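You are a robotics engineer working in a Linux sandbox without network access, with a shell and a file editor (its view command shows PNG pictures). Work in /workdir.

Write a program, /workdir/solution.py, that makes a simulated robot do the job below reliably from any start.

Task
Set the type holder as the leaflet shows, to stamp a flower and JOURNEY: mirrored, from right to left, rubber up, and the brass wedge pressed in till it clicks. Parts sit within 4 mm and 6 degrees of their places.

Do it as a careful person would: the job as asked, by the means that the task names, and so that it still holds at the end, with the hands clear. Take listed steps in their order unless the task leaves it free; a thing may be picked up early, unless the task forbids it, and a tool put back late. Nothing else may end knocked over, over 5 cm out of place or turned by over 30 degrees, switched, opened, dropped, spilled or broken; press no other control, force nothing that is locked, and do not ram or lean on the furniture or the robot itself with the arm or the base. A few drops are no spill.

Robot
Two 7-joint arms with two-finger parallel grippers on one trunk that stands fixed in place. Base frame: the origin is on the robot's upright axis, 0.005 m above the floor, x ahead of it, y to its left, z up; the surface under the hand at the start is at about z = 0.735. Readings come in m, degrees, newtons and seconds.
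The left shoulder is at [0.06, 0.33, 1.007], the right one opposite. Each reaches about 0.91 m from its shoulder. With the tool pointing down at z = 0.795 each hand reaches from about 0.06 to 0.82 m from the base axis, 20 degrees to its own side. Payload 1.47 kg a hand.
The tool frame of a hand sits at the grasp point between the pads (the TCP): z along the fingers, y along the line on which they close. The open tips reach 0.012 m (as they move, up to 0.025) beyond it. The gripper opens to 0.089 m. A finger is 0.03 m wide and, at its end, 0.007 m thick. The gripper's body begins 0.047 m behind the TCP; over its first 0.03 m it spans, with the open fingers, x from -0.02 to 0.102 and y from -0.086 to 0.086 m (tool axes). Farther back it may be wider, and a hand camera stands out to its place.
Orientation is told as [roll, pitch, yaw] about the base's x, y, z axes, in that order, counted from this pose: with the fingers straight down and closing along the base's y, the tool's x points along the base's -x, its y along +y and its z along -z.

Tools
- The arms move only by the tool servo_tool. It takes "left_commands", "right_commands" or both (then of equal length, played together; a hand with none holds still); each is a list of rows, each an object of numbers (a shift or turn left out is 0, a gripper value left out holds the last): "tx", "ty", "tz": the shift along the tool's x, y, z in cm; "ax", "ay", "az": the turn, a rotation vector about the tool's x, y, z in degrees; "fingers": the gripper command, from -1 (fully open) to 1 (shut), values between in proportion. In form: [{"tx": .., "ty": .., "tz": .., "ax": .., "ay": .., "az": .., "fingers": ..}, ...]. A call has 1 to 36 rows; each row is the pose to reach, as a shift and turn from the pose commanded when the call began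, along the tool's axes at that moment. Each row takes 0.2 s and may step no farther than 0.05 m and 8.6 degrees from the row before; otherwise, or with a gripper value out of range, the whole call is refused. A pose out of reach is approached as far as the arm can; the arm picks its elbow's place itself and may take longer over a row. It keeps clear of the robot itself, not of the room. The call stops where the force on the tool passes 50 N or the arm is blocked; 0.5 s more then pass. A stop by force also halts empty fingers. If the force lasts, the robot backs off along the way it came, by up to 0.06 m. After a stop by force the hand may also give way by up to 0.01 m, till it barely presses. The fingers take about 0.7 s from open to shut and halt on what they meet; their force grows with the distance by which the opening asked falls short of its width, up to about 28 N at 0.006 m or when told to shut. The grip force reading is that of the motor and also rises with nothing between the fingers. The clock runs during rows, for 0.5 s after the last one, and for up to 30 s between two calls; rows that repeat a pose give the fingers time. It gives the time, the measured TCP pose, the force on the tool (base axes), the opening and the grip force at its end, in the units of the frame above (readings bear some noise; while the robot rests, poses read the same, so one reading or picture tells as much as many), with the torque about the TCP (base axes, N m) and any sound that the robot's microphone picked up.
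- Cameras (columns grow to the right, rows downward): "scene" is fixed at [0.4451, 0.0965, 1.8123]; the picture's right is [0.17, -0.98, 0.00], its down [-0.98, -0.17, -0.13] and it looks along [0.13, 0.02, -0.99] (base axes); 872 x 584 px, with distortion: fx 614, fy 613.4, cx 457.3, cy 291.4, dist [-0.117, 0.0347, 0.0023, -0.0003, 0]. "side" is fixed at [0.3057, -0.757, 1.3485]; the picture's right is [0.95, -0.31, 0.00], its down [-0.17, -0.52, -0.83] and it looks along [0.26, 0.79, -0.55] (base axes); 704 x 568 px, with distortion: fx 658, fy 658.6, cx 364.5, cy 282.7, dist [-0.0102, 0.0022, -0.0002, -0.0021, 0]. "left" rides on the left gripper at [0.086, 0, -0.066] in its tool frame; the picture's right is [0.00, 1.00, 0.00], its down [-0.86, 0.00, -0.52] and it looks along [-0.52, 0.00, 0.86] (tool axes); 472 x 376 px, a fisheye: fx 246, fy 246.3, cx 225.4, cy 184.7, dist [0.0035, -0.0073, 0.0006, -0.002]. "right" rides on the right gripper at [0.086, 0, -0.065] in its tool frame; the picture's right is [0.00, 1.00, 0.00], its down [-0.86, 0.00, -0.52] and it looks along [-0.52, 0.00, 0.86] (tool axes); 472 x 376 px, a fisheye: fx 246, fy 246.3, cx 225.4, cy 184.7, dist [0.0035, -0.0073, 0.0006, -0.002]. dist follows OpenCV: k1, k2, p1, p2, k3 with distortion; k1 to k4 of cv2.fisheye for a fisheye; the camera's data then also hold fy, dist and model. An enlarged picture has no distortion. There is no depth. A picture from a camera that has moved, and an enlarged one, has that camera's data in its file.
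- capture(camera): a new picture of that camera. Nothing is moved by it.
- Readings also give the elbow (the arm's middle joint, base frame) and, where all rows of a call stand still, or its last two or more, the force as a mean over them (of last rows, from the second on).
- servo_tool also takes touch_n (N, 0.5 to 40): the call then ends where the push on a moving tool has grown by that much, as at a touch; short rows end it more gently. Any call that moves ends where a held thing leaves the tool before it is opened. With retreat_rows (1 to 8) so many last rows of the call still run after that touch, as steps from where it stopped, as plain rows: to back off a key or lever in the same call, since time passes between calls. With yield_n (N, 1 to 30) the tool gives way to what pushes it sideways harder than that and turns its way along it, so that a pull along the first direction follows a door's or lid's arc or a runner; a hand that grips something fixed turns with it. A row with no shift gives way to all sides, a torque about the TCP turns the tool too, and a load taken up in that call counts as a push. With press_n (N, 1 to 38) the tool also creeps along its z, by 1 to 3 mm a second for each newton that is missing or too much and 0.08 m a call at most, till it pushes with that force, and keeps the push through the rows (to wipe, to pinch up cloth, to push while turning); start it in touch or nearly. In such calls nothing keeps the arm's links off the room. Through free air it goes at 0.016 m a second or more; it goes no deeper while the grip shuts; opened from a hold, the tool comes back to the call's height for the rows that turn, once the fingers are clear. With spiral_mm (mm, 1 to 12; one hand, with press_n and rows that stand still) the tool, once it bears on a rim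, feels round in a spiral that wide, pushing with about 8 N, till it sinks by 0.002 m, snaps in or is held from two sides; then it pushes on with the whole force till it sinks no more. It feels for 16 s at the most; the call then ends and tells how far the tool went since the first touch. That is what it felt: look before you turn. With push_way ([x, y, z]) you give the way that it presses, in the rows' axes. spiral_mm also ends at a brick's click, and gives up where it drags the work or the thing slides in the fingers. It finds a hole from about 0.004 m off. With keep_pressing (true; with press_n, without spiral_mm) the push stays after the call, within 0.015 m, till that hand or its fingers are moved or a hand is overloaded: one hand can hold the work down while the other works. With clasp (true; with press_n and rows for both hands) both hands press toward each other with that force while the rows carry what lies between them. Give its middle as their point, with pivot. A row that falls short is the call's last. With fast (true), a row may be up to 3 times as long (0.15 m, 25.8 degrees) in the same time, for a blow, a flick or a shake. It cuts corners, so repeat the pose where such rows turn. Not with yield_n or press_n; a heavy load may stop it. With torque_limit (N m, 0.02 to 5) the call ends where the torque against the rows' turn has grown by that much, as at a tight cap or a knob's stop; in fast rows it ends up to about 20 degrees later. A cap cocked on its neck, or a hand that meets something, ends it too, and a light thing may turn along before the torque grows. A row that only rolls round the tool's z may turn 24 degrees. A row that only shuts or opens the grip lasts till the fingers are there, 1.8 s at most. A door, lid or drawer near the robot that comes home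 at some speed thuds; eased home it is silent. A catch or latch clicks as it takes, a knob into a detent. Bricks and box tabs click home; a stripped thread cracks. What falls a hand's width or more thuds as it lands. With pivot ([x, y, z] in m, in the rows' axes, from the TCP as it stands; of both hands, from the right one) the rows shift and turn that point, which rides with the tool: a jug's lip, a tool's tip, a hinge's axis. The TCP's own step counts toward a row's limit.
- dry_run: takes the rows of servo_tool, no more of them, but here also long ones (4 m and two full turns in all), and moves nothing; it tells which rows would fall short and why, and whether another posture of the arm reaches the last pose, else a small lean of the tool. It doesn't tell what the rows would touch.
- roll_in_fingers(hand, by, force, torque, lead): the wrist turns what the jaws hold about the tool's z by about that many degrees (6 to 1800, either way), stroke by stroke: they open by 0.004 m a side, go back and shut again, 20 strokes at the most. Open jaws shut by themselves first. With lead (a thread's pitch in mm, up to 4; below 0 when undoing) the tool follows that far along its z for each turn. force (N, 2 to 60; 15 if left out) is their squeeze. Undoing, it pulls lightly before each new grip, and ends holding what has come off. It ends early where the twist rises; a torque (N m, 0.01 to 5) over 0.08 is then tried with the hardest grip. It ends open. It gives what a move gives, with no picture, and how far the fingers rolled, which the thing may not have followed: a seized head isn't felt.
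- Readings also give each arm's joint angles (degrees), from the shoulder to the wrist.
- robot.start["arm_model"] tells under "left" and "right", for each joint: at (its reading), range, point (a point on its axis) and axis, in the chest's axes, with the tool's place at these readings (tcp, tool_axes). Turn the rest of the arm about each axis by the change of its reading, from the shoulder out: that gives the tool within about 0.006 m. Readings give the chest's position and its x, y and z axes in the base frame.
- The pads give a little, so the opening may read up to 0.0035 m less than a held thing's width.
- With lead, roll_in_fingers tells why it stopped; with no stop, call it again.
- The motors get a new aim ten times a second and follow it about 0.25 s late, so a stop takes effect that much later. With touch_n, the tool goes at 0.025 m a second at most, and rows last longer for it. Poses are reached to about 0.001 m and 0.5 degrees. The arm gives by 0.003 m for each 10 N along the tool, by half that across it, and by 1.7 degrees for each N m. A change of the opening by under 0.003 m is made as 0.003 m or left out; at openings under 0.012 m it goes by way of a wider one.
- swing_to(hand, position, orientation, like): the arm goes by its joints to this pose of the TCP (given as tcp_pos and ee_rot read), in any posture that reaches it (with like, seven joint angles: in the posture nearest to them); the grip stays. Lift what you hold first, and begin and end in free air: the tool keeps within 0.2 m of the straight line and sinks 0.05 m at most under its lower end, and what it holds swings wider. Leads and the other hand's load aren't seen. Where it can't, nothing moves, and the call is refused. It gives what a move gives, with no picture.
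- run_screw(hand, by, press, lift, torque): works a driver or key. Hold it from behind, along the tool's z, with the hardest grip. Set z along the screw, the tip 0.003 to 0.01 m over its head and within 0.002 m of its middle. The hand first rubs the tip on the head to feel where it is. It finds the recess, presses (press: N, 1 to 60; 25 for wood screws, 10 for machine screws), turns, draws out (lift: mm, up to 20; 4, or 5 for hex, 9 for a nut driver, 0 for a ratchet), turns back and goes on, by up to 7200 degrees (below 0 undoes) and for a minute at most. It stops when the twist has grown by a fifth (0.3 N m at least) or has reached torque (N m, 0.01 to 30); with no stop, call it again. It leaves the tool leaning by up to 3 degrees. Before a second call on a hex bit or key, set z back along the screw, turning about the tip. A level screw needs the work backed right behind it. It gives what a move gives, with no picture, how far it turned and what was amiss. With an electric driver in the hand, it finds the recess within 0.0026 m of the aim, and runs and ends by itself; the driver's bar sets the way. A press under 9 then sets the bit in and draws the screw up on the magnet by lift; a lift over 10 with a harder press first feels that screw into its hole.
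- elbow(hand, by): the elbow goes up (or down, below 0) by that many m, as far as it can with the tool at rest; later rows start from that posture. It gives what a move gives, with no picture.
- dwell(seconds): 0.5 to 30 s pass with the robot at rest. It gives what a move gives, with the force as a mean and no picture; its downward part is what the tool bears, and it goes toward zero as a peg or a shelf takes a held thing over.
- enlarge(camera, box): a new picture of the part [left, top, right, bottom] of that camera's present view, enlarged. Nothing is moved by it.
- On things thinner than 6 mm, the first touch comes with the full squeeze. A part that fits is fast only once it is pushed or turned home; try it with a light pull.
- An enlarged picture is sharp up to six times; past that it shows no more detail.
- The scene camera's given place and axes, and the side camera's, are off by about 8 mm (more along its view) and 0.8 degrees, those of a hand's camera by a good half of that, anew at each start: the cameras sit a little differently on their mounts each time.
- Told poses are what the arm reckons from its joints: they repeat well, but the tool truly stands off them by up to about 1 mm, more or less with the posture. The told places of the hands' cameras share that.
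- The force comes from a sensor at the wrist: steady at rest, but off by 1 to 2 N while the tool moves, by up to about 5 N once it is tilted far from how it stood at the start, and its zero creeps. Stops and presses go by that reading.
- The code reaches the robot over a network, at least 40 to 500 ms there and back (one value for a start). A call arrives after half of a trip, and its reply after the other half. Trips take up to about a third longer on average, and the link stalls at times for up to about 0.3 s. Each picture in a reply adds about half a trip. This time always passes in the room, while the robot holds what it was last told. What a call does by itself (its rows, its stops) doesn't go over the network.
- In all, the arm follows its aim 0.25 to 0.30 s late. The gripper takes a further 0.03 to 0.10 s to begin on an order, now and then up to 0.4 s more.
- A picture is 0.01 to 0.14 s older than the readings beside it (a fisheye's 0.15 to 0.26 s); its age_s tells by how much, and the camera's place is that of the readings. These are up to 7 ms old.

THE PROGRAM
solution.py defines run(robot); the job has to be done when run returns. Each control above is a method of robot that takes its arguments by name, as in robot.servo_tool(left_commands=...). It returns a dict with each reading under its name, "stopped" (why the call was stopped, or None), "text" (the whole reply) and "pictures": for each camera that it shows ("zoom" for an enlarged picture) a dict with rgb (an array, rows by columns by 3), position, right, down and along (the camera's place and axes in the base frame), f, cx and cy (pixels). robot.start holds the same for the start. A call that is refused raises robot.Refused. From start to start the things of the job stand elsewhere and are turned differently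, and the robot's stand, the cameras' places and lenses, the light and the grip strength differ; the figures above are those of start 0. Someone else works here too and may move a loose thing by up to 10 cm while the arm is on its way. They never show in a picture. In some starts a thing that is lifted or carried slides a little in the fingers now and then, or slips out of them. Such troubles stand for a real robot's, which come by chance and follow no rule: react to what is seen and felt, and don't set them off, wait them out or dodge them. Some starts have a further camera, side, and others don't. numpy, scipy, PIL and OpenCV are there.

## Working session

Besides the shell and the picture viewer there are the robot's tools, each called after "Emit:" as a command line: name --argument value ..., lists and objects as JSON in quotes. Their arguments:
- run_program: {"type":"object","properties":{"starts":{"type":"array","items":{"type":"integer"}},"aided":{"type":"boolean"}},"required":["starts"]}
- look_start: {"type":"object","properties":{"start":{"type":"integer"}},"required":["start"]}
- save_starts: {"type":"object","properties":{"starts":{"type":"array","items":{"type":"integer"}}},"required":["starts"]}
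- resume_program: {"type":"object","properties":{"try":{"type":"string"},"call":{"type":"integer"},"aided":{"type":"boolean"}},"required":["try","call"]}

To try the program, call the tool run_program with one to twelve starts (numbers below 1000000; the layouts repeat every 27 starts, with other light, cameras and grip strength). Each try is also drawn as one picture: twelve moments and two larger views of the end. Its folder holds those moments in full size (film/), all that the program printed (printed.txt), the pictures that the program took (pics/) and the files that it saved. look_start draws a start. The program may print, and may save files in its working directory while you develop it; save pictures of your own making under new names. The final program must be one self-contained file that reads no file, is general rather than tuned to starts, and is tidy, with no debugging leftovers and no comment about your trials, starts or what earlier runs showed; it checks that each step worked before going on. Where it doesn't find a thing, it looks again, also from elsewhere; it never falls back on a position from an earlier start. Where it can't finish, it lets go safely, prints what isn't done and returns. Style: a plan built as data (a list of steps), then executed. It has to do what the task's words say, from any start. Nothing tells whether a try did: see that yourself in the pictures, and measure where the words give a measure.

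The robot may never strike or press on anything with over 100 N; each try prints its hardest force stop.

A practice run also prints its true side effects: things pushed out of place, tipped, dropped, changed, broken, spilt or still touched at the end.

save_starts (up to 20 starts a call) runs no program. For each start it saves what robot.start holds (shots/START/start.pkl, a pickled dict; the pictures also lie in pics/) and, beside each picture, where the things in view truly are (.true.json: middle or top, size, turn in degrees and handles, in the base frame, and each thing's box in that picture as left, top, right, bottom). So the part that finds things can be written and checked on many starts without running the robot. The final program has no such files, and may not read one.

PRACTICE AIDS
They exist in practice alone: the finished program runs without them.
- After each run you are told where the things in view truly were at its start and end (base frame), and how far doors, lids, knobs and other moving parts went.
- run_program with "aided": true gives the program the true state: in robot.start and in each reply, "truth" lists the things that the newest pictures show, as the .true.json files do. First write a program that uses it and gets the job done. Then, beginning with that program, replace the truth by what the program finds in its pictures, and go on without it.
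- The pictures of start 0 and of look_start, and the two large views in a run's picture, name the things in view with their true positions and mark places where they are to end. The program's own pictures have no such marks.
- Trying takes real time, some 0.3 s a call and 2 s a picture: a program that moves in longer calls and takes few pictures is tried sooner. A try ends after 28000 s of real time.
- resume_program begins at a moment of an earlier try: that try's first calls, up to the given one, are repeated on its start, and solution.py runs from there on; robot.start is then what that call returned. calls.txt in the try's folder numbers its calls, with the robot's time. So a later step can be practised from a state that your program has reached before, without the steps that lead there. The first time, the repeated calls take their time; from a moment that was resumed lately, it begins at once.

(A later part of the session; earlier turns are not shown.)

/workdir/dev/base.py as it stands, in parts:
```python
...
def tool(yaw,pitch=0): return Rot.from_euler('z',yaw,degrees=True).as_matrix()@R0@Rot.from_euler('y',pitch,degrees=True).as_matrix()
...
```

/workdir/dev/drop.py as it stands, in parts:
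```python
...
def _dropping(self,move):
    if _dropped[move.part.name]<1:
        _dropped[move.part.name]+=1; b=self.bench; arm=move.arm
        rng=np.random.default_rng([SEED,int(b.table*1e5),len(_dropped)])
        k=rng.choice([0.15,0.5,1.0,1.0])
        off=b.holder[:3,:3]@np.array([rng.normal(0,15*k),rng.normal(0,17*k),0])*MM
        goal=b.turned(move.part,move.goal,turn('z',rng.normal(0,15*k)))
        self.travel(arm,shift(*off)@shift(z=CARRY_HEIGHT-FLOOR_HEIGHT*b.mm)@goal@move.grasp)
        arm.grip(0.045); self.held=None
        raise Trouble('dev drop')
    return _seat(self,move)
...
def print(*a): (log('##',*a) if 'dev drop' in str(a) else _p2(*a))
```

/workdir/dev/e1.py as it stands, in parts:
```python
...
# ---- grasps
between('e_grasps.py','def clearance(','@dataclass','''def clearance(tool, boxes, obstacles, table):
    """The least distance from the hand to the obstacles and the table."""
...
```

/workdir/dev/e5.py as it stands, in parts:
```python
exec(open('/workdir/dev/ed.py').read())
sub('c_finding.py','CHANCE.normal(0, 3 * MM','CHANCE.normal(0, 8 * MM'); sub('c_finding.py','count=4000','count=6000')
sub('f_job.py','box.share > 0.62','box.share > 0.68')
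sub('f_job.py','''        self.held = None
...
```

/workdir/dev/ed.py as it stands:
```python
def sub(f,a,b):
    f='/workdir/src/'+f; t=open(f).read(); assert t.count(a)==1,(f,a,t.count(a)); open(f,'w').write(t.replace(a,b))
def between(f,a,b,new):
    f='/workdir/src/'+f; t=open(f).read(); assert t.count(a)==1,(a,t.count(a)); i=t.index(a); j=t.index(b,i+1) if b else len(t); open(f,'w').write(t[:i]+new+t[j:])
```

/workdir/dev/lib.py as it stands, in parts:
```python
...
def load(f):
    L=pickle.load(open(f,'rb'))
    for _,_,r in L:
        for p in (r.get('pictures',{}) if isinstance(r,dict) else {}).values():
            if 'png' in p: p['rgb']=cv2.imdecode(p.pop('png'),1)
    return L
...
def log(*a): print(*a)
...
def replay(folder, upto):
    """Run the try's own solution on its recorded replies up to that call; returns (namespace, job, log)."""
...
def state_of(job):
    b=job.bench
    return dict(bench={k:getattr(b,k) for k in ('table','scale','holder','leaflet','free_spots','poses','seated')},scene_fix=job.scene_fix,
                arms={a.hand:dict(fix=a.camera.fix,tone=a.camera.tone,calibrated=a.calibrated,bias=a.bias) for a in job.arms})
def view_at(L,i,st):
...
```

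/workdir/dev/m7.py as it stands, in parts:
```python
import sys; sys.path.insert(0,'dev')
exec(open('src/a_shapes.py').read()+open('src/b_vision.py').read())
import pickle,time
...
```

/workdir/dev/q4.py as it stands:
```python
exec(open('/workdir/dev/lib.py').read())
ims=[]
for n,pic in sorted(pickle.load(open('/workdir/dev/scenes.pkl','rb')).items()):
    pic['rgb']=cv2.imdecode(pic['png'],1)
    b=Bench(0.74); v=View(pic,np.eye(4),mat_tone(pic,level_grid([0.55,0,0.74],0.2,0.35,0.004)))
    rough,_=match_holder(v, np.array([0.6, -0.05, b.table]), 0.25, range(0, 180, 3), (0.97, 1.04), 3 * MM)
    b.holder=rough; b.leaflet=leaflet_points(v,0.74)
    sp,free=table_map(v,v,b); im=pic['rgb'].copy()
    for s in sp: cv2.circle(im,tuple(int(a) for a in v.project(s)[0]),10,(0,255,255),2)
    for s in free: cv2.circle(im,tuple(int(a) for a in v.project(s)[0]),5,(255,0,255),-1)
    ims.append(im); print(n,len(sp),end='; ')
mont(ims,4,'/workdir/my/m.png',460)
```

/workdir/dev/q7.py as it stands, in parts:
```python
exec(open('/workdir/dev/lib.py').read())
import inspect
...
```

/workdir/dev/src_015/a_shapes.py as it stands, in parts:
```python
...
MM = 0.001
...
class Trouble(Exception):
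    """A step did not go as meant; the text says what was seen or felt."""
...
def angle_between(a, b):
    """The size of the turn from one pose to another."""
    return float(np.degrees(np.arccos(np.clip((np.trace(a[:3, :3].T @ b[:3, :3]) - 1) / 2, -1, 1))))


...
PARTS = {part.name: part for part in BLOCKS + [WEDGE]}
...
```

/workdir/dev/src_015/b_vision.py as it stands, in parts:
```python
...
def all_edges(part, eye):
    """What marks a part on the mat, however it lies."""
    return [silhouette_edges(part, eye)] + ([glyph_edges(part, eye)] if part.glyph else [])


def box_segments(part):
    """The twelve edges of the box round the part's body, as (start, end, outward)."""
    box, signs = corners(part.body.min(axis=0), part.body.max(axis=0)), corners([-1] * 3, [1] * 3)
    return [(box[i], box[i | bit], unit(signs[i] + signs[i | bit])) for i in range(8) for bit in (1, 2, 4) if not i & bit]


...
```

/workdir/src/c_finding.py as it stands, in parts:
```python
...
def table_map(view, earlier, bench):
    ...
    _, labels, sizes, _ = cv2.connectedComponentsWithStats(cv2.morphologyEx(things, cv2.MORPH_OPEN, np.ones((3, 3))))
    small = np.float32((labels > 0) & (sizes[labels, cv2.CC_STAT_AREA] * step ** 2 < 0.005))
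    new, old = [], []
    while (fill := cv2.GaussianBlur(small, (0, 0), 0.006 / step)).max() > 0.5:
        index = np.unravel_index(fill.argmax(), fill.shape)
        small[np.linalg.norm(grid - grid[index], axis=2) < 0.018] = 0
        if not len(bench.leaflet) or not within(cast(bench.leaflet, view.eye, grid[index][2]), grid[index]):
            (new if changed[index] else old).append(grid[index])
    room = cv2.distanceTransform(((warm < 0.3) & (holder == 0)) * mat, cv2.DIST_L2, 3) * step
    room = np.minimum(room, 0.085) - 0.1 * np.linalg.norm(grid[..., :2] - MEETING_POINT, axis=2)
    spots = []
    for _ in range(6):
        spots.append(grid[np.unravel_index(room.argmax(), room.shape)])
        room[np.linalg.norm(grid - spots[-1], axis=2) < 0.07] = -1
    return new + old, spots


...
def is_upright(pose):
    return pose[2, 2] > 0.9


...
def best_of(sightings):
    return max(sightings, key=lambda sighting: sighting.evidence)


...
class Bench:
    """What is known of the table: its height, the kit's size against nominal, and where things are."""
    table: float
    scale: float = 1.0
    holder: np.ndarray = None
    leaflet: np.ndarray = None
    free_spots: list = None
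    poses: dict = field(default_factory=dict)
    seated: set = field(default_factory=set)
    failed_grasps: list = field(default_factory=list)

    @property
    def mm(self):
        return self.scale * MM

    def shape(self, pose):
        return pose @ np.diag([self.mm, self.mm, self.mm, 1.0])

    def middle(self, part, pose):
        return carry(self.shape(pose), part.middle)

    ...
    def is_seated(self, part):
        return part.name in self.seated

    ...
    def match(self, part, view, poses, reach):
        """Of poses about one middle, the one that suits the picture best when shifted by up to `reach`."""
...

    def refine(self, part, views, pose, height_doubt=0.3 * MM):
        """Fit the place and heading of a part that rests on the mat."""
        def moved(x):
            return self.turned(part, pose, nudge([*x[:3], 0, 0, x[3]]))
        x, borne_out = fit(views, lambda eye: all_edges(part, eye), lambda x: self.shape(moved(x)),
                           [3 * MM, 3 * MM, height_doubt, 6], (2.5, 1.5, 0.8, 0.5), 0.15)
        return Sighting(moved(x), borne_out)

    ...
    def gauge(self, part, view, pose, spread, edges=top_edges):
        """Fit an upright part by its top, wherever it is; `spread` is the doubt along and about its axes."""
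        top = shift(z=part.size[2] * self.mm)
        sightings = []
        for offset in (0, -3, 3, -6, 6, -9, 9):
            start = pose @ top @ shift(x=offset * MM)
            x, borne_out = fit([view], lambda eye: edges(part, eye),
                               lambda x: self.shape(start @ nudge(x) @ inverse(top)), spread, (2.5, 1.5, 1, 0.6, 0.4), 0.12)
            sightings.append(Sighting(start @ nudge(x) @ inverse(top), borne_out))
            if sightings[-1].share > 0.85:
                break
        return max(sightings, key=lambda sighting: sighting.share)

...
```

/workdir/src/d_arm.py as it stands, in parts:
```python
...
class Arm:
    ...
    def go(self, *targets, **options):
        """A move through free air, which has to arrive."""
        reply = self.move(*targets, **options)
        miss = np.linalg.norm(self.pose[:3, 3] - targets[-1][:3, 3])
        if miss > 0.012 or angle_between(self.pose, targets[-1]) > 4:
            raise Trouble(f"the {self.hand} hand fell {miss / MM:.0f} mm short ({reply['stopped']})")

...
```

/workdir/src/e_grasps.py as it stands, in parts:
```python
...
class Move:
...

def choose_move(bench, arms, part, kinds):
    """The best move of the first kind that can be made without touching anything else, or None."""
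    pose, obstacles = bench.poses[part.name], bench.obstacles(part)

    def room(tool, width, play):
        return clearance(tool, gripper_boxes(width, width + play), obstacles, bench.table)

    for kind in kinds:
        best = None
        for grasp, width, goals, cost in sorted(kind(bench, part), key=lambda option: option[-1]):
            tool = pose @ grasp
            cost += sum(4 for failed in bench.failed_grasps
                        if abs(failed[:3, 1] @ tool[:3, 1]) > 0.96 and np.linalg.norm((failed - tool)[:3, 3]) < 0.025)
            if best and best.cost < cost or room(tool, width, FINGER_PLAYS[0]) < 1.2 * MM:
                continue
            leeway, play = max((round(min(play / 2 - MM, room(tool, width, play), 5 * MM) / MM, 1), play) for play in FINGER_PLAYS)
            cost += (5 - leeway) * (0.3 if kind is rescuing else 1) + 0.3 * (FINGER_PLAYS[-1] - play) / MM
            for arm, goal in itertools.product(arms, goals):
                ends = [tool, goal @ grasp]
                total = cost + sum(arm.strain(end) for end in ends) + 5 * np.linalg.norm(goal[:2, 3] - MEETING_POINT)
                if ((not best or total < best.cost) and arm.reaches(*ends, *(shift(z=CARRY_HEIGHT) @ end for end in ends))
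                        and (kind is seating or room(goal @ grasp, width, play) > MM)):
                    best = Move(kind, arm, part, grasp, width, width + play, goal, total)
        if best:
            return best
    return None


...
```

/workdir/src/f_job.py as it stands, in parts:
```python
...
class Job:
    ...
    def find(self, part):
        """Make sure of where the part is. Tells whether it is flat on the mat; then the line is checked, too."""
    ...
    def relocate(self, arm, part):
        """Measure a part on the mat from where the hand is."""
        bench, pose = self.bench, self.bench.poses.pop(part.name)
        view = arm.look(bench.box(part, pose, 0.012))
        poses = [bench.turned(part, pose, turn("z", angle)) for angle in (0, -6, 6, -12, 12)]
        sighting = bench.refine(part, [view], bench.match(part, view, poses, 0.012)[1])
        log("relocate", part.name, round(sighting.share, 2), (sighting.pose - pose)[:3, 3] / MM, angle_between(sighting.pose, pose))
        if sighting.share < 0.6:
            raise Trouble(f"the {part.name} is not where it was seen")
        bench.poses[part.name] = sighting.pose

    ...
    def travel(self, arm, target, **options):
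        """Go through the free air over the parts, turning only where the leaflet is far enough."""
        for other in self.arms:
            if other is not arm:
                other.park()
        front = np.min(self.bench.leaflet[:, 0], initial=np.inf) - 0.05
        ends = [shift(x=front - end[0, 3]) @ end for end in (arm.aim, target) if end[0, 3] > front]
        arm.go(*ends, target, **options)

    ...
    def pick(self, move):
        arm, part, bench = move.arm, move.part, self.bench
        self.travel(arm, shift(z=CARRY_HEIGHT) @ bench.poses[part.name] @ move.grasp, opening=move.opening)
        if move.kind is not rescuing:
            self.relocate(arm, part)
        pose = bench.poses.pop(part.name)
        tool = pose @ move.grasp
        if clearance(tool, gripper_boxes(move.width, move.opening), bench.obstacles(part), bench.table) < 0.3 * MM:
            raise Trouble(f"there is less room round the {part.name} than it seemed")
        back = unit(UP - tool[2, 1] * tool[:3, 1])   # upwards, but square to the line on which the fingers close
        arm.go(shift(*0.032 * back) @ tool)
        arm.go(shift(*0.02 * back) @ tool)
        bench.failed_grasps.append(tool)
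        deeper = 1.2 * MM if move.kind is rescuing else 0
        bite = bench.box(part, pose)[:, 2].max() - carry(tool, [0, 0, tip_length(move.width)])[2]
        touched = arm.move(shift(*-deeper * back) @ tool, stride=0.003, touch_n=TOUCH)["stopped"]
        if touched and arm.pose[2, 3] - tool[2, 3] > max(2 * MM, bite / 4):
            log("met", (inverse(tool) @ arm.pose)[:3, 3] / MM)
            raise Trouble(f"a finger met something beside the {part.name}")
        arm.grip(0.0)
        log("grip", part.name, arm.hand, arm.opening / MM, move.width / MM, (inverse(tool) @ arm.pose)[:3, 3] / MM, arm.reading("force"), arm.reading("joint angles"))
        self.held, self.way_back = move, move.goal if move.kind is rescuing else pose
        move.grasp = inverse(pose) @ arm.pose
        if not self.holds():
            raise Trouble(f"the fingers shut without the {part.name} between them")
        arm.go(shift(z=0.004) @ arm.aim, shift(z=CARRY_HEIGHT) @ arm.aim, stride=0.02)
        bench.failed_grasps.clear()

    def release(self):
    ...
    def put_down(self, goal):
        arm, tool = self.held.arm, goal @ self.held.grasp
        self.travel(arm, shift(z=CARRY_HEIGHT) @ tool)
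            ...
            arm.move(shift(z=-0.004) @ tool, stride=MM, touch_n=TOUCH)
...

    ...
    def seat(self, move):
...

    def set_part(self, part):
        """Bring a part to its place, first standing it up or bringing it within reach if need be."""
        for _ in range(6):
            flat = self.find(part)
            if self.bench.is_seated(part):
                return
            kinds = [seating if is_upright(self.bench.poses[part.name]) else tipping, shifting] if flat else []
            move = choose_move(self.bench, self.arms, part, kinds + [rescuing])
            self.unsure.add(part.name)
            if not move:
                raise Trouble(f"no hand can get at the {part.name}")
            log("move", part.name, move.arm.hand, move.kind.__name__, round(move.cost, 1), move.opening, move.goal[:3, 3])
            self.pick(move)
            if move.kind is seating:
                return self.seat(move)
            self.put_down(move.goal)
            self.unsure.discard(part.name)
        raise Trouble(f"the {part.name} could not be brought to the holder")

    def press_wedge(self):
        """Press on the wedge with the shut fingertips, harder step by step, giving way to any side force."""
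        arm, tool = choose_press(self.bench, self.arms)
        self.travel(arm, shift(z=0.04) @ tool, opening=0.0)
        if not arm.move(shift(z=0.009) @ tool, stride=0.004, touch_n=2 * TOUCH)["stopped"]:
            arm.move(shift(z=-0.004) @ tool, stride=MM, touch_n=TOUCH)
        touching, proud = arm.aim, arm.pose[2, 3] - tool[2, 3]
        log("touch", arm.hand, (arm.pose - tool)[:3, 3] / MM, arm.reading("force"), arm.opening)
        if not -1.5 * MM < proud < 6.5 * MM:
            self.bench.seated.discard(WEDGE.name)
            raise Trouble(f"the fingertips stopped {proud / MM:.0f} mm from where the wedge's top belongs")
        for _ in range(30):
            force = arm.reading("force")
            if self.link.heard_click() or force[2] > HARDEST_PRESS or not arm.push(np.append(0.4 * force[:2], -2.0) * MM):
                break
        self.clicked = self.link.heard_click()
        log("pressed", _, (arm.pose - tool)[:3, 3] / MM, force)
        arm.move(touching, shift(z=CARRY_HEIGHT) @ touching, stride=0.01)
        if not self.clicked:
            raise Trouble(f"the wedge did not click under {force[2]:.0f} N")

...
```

View /workdir/my/m.png

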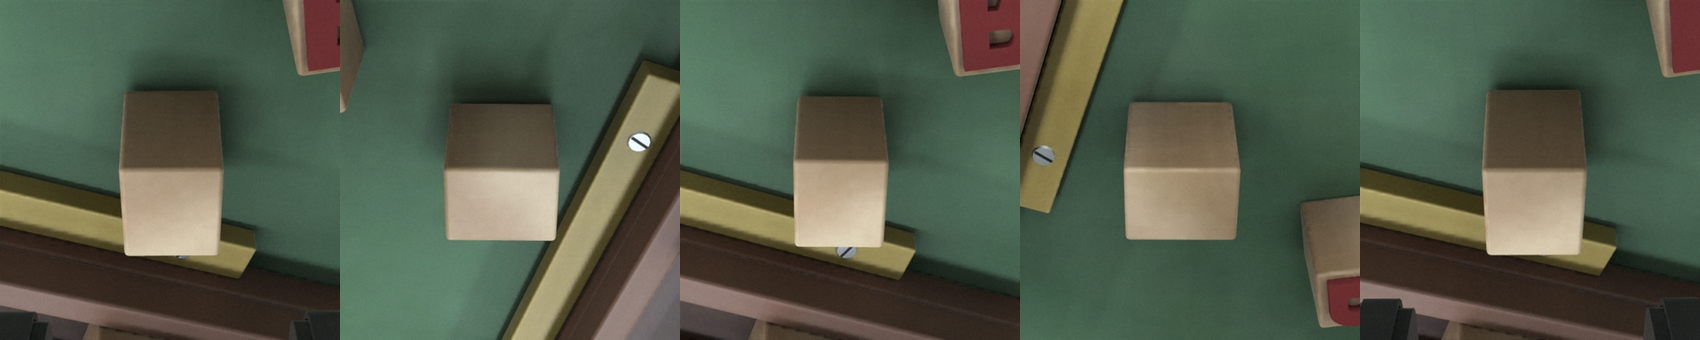

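```bash
cd /workdir && cat > dev/e6.py <<'E'
exec(open('/workdir/dev/ed.py').read())
sub('b_vision.py','''def box_segments(part):''','''def faint_edges(part, eye):
    """The same by any change of colour, for a part that is seen against wood."""
    return [replace(edges, cue="colour") for edges in all_edges(part, eye)]


def box_segments(part):''')
sub('c_finding.py','height_doubt=0.3 * MM):','height_doubt=0.3 * MM, edges=all_edges):')
sub('c_finding.py','lambda eye: all_edges(part, eye)','lambda eye: edges(part, eye)')
sub('f_job.py','''        log("relocate"''','''        if sighting.share < 0.8:
            sighting = best_of([sighting, bench.refine(part, [view], pose, edges=faint_edges)])
        log("relocate"''')
sub('c_finding.py','failed_grasps: list = field(default_factory=list)','failed_grasps: list = field(default_factory=list)   # where the part was, and the fingers\' closing line')
sub('f_job.py','        bench.failed_grasps.append(tool)\n','')
sub('f_job.py','        bench.failed_grasps.clear()\n','')
between('f_job.py','    def set_part(','    def press_wedge(','''    def set_part(self, part):
        """Bring a part to its place, first standing it up or bringing it within reach if need be."""
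        bench = self.bench
        for _ in range(6):
            flat = self.find(part)
            if bench.is_seated(part):
                return
            pose = bench.poses[part.name]
            move = choose_move(bench, self.arms, part, [seating if is_upright(pose) else tipping, shifting] if flat else [])
            self.unsure.add(part.name)
            if not move:
                raise Trouble(f"no hand can get at the {part.name}")
            log("move", part.name, move.arm.hand, move.kind.__name__, round(move.cost, 1), move.opening, move.goal[:3, 3])
            bench.failed_grasps.append((bench.middle(part, pose), (pose @ move.grasp)[:3, 1]))
            self.pick(move)
            if move.kind is seating:
                return self.seat(move)
            self.put_down(move.goal)
            self.unsure.discard(part.name)
            bench.failed_grasps.clear()
        raise Trouble(f"the {part.name} could not be brought to the holder")

''')
sub('f_job.py','''            self.pick(move)
            if move.kind is seating:
                return self.seat(move)
            self.put_down(move.goal)
            self.unsure.discard(part.name)
            bench.failed_grasps.clear()
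''','''            try:
                self.pick(move)
                if move.kind is seating:
                    return self.seat(move)
                self.put_down(move.goal)
            except Trouble:
                bench.failed_grasps.append((part.name, bench.middle(part, pose), (pose @ move.grasp)[:3, 1]))
                raise
            self.unsure.discard(part.name)
''')
sub('f_job.py','''            bench.failed_grasps.append((bench.middle(part, pose), (pose @ move.grasp)[:3, 1]))
''','')
sub('c_finding.py',"# where the part was, and","# the part, where it was, and")
between('e_grasps.py','def choose_move(','    def room(','''def choose_move(bench, arms, part, kinds):
    """The best move of the first kind that touches nothing else, or None. Rescuing is the last resort.

    A grasp that has failed at this spot counts against its like.
    """
    pose, obstacles = bench.poses[part.name], bench.obstacles(part)
    failures = [closing for name, middle, closing in bench.failed_grasps
                if name == part.name and np.linalg.norm(middle - bench.middle(part, pose)) < 0.008]

''')
sub('e_grasps.py','    for kind in kinds:\n','    for kind in [*kinds, rescuing] if len(failures) < 3 else [rescuing, *kinds]:\n')
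between('e_grasps.py','            cost += sum(4 for failed','            if best and best.cost','''            cost += sum(5 + 1.5 * closing @ tool[:3, 1] for closing in failures if abs(closing @ tool[:3, 1]) > 0.96)
''')
E
python3 dev/e6.py; cat > dev/q8.py <<'E'
exec(open('/workdir/dev/lib.py').read())
ns,job,L=replay('017_start19',394); st=state_of(job); b=Bench(**st['bench']); v=view_at(L,397,st); part=PARTS['U']; pose=b.poses['U']
for e in (all_edges,faint_edges):
    s=b.refine(part,[v],pose,edges=e); print(s.share,(s.pose-pose)[:3,3]/MM,angle_between(s.pose,pose))
E
python3 dev/q8.py; grep -h " move " runs/01[67]*/log.txt | awk '$6>6{print $3,$5,$6}' | tr '\n' ';'; echo; grep -h " box " runs/017*/log.txt | awk '{print $3,$4}' | sort -k2 -n | tr '\n' ';'; echo; grep -h "in hand" runs/01[67]*/log.txt | sort -k4 -n | head -5;  grep -h "seated wedge" runs/01[3467]*/log.txt | awk '{print $NF}' | tr '\n' ' '; grep -h "inspect" runs/01[67]*/log.txt | sort -k4 -n | head -5; grep -h "calib\|scene" runs/01[67]*/log.txt | awk '{print $2=="scene"?$3:$5}' | sort -n | head -5
```

```text
0.6862745098039216 [-0.1673 -0.0064  0.1123] 0.22451723420185393
1.0 [-0.2181  0.0287  0.0878] 0.06537913255089715
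J tipping 6.600;wedge tipping 9.500;J shifting 6.500;R rescuing 7.900;N rescuing 6.400;N rescuing 9.000;wedge shifting 6.100;J tipping 6.900;O rescuing 6.300;Y rescuing 7.000;flower tipping 6.600;J tipping 6.600;J tipping 6.200;J tipping 6.200;U rescuing 8.600;N rescuing 11.600;wedge shifting 6.800;
flower 0.453;wedge 0.760;N 0.761;O 0.823;N 0.825;U 0.838;E 0.845;O 0.878;R 0.882;U 0.888;N 0.890;Y 0.890;Y 0.897;E 0.898;Y 0.905;U 0.915;wedge 0.921;N 0.924;flower 0.925;O 0.930;flower 0.937;O 0.938;O 0.939;wedge 0.943;flower 0.953;
[659] in hand 0.860 [-2.57 -1.29 -0.92 -0.03  0.58 -0.15]
[582] in hand 0.870 [-1.18  1.83 -1.37 -0.07  1.5  -0.38]
[626] in hand 0.870 [ 0.25 -0.06  0.08 -0.02 -0.05  0.17]
[719] in hand 0.870 [ 0.62  0.16 -0.29  0.01  1.2  -0.17]
[524] in hand 0.880 [-1.29 -0.71 -0.26  0.01  0.28 -0.01]
0.309 0.336 0.408 0.243 0.051 0.960 100 50 58 95 65 85 78 100 100 95 95 [996] inspect wedge 0.689 [-0.38  0.95  0.17]
[1057] inspect wedge 0.797 [ 0.38  0.79 -0.68]
[914] inspect wedge 0.797 [-0.49  0.3   0.19]
[878] inspect Y 0.825 [-1.62  0.53  0.5 ]
[845] inspect Y 0.857 [-1.58  0.52  0.86]
0.722
0.828
0.841
0.846
0.850
```

```bash
cd /workdir && cat > dev/stats.py <<'E'
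import sys,glob,re,numpy as np
np.set_printoptions(precision=2,suppress=True,linewidth=170)
H=[];S=[];R=[];G=[]
for f in sorted(glob.glob(f'/workdir/runs/{sys.argv[1]}*/log.txt')):
    run=f.split('/')[-2]; prev=''
    for l in open(f):
        nums=lambda s:[float(x) for x in re.findall(r'-?\d+\.?\d*(?:e-?\+?\d+)?',s)]
        if 'in hand' in l: H.append((run,nums(l)))
        if ' seated ' in l and re.match(r'\[\d+\]   ',prev): S.append((run,l.split()[2],nums(l)))
        if ' holder ' in l and '##' not in l: R.append((run,nums(l)))
        if 'heard' not in l: prev=l
h=np.array([x[1] for x in H]); print('in hand',len(h),'std',h[:,2:].std(0),'max',np.abs(h[:,2:]).max(0),'min share',h[:,1].min())
for r,x in H:
    if max(abs(x[2]),abs(x[4]))>2.8 or abs(x[6])>2.5 or x[1]<0.8: print('  ',r,x)
s=np.array([x[2] for x in S]); print('seated',len(s),'mean',s[:,1:].mean(0),'std',s[:,1:].std(0),'max',np.abs(s[:,1:5]).max(0),'min share',s[:,5].min())
for r,n,x in S:
    if abs(x[1])>2 or abs(x[2])>2 or abs(x[3])>2 and n!='wedge' or x[4]>3 or x[5]<80: print('  ',r,n,x)
r=np.array([x[1] for x in R]); print('holder std',r[:,1:4].std(0),'max',np.abs(r[:,1:4]).max(0),'min n',r[:,4].min())
E
python3 dev/stats.py '01[67]'; grep -h pressed runs/01[3467]*/log.txt | grep -v "pressed [12]9\|pressed 2" | cut -c1-70
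```

```text
in hand 80 std [0.97 0.76 0.89 0.03 0.8  0.29] max [2.57 1.99 4.34 0.07 2.24 1.58] min share 0.86
   016_start12 [851.0, 1.0, -0.89, -0.15, -4.34, 0.02, 2.24, -0.25]
   016_start14 [209.0, 1.0, -1.89, -0.81, -3.99, 0.01, -1.0, 0.31]
seated 80 mean [-0.06  0.51  0.07  0.72 99.69] std [0.69 0.44 0.62 0.46 1.83] max [1.89 1.41 2.26 2.34] min share 85.0
holder std [0.24 0.32 0.18] max [1.04 1.11 0.62] min n 22.0
[283] pressed 9 [-0.21  0.4   0.27] [ 0.3 -0.3 23.3]
[324] pressed 10 [-0.99 -0.18  0.54] [-1.5 -2.  24.9]
[306] pressed 10 [-0.36  0.76  0.03] [-0.1 -1.2 23.8]
[368] pressed 10 [0.82 0.86 0.31] [ 0.  -0.6 22.7]
[331] pressed 12 [-0.43 -0.5  -0.05] [ 0.1 -0.1 28.5]
[309] pressed 10 [-1.22  0.17  0.26] [ 0.   0.  23.7]
[1005] pressed 7 [-0.07 -0.26  0.43] [-1.4 -2.  15.3]
[1009] pressed 18 [  0.4   -0.82 -10.94] [-1.4 -2.1 40.5]
[1032] pressed 18 [  0.2   -0.62 -11.14] [-1.5 -1.1 41.4]
[1100] pressed 15 [ 1.    0.78 -2.64] [-1.4 -1.5 41.5]
[1120] pressed 15 [ 1.2   0.78 -2.54] [-1.1 -1.1 41.7]
[1158] pressed 6 [-0.76  0.41  0.29] [-0.7  0.2 13.4]
[992] pressed 6 [ 0.07  0.4  -0.02] [-1.4  1.4 14.4]
[910] pressed 6 [ 0.   -0.21  0.09] [-1.2 -0.4 14.7]
[799] pressed 11 [-0.27  0.67  1.  ] [-1.3 -2.  27.3]
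[1053] pressed 6 [-0.22  0.48  0.16] [-0.1  0.2 13.1]
[1028] pressed 11 [-0.22  0.58 -0.2 ] [-0.1  0.2 23.3]
```

```bash
cd /workdir && python3 - <<'E'
import glob,re,numpy as np
nums=lambda s:[float(x) for x in re.findall(r'-?\d+\.?\d*(?:e-?\+?\d+)?',s)]
for f in sorted(glob.glob('/workdir/runs/01[67]*/log.txt')):
    lost=None
    for l in open(f):
        if ' move ' in l: kind=l.split()[4]
        if ' grip ' in l: g=nums(l)[0]
        if ' lost ' in l: lost=nums(l)
        if ' truth ' in l and lost:
            t=nums(l); print(f.split('/')[-2],l.split()[2],kind,'calls after grip',lost[0]-g,lost[1:],'went',round(1e3*np.hypot(t[1]-lost[1],t[2]-lost[2])),t[4:]); lost=None
E
grep -h "left the tool" runs/017_start13/calls.txt | head -2; python3 - <<'E'
import pickle
L=pickle.load(open('/workdir/runs/017_start13/calls.pkl','rb'))
for i,(n,k,r) in enumerate(L):
    if 'left the tool' in str(r.get('stopped')): print(i,r['text'][:900]); break
E
```

```text
016_start12 J seating calls after grip 2.0 [0.5749, -0.1415, 0.8233] went 31 [173.0, -4.0, 8.0, -169.0, 90.0]
016_start12 O rescuing calls after grip 2.0 [0.4213, 0.0117, 0.8312] went 42 [6.0, -109.0, 15.0, -176.0, 180.0]
016_start12 U rescuing calls after grip 2.0 [0.379, 0.0177, 0.8282] went 79 [9.0, -115.0, 13.0, 58.0, 90.0]
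016_start12 N seating calls after grip 2.0 [0.5256, 0.0345, 0.8237] went 73 [-55.0, -114.0, 11.0, -105.0, 90.0]
016_start14 flower tipping calls after grip 1.0 [0.6683, -0.2539, 0.8233] went 48 [151.0, 50.0, 13.0, -23.0, 90.0]
016_start14 flower seating calls after grip 2.0 [0.5421, -0.1165, 0.8274] went 71 [-86.0, -123.0, 15.0, -1.0, 0.0]
016_start14 wedge tipping calls after grip 1.0 [0.6467, 0.1015, 0.819] went 19 [-236.0, 35.0, 9.0, -55.0, 90.0]
016_start14 wedge tipping calls after grip 4.0 [0.4211, 0.02, 0.7826] went 7 [-174.0, -201.0, 9.0, 96.0, 90.0]
016_start15 J shifting calls after grip 2.0 [0.6747, -0.1564, 0.8279] went 65 [145.0, 12.0, 7.0, 148.0, 90.0]
016_start15 J shifting calls after grip 2.0 [0.4589, -0.0258, 0.8194] went 33 [-44.0, -163.0, 7.0, 84.0, 90.0]
016_start15 U seating calls after grip 2.0 [0.4364, 0.0501, 0.8284] went 52 [-191.0, -227.0, 12.0, 66.0, 90.0]
016_start15 N tipping calls after grip 2.0 [0.3956, 0.018, 0.8241] went 59 [-83.0, -281.0, 14.0, 43.0, 0.0]
016_start15 N seating calls after grip 2.0 [0.5647, -0.0413, 0.8276] went 70 [-54.0, -145.0, 14.0, 67.0, 0.0]
016_start15 E tipping calls after grip 2.0 [0.4862, -0.0198, 0.8255] went 53 [-119.0, -121.0, 14.0, -163.0, 180.0]
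016_start15 wedge seating calls after grip 2.0 [0.5663, 0.048, 0.8248] went 51 [-147.0, -114.0, 11.0, -80.0, 0.0]
017_start13 J seating calls after grip 2.0 [0.4739, -0.0492, 0.8285] went 18 [-66.0, -122.0, 15.0, 51.0, 0.0]
017_start13 R tipping calls after grip 4.0 [0.4204, -0.0197, 0.8013] went 5 [-88.0, -171.0, 15.0, 7.0, 0.0]
017_start13 E seating calls after grip 2.0 [0.4717, 0.0299, 0.8284] went 16 [-140.0, -122.0, 15.0, 27.0, 0.0]
017_start16 J seating calls after grip 2.0 [0.5126, -0.1134, 0.8357] went 100 [51.0, -187.0, 7.0, 99.0, 90.0]
017_start16 U seating calls after grip 2.0 [0.579, -0.0641, 0.8345] went 70 [-114.0, -73.0, 13.0, -89.0, 0.0]
017_start16 E seating calls after grip 2.0 [0.6555, -0.1462, 0.8356] went 87 [112.0, 72.0, 12.0, -91.0, 90.0]
017_start17 E seating calls after grip 2.0 [0.6415, -0.103, 0.8362] went 120 [164.0, 6.0, 10.0, 165.0, 90.0]
017_start17 Y seating calls after grip 2.0 [0.6204, 0.1883, 0.8357] went 31 [-247.0, 75.0, 15.0, 62.0, 0.0]
197 time_s: 340.8
left_tcp_pos: [0.26, 0.4996, 0.9501]
left_ee_rot: [0.1, -0.1, -139.9]
left_force: [0.0, -0.1, -0.2]
left_moment: [0.03, -0.01, 0.01]
left_finger_gap: 0.0889
left_grasp_force: 0.1
left_joint angles: [-37.4, -42.6, -2.6, 155.4, -1.8, 67.3, 1.4]
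left_elbow: [-0.068, 0.235, 1.2581]
right_tcp_pos: [0.4739, -0.0492, 0.8285]
right_ee_rot: [-0.2, -0.1, -143.1]
right_force: [0.1, -0.4, -0.1]
right_moment: [0.06, 0.02, -0.01]
right_finger_gap: 0.0
right_grasp_force: 22.1
right_joint angles: [17.5, 17.4, 17.2, 120.2, -7.1, 43.5, 2.2]
right_elbow: [0.1851, -0.274, 1.2721]
right joints allow a turn about the tool's z of: [180.0, -210.0]
chest position: [-0.0, 0.0, 1.007]
chest axes: [[1.0, 0.0, 0.0], [0.0, 1.0, 0.0], [0.0, 0.0, 1.0]]
stopped in row 8 (right hand): the held thing left the tool; the commanded pose is now the measured one
```

```bash
cd /workdir && cat > dev/e7.py <<'E'
exec(open('/workdir/dev/ed.py').read())
sub('c_finding.py','''    room = cv2.distanceTransform(((warm < 0.3) & (holder == 0)) * mat, cv2.DIST_L2, 3) * step
''','''    free = ((warm < 0.3) & (holder == 0)) * cv2.erode(mat, np.ones((31, 31), np.uint8))
    room = cv2.distanceTransform(free, cv2.DIST_L2, 3) * step
''')
sub('f_job.py','arm.go(*ends, target, **options)','arm.go(*ends, target, stride=0.025 if self.held else 0.04, **options)')
E
python3 dev/e7.py; rm runs/017_*/calls.pkl; sed -i 's/if _dropped\[move.part.name\]<1:/if _dropped[move.part.name]<DROPS:/' dev/drop.py; printf "SEED=3\nDROPS=0\n" > dev/seed.py; python3 dev/build.py dev/log.py dev/seed.py dev/drop.py && python3 dev/q4.py
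```

```text
0 9; 1 10; 2 9; 3 9; 4 1; 5 9; 6 9; 7 9; 8 9; 9 9; 10 9; 11 9; 12 9; 13 10; 
```

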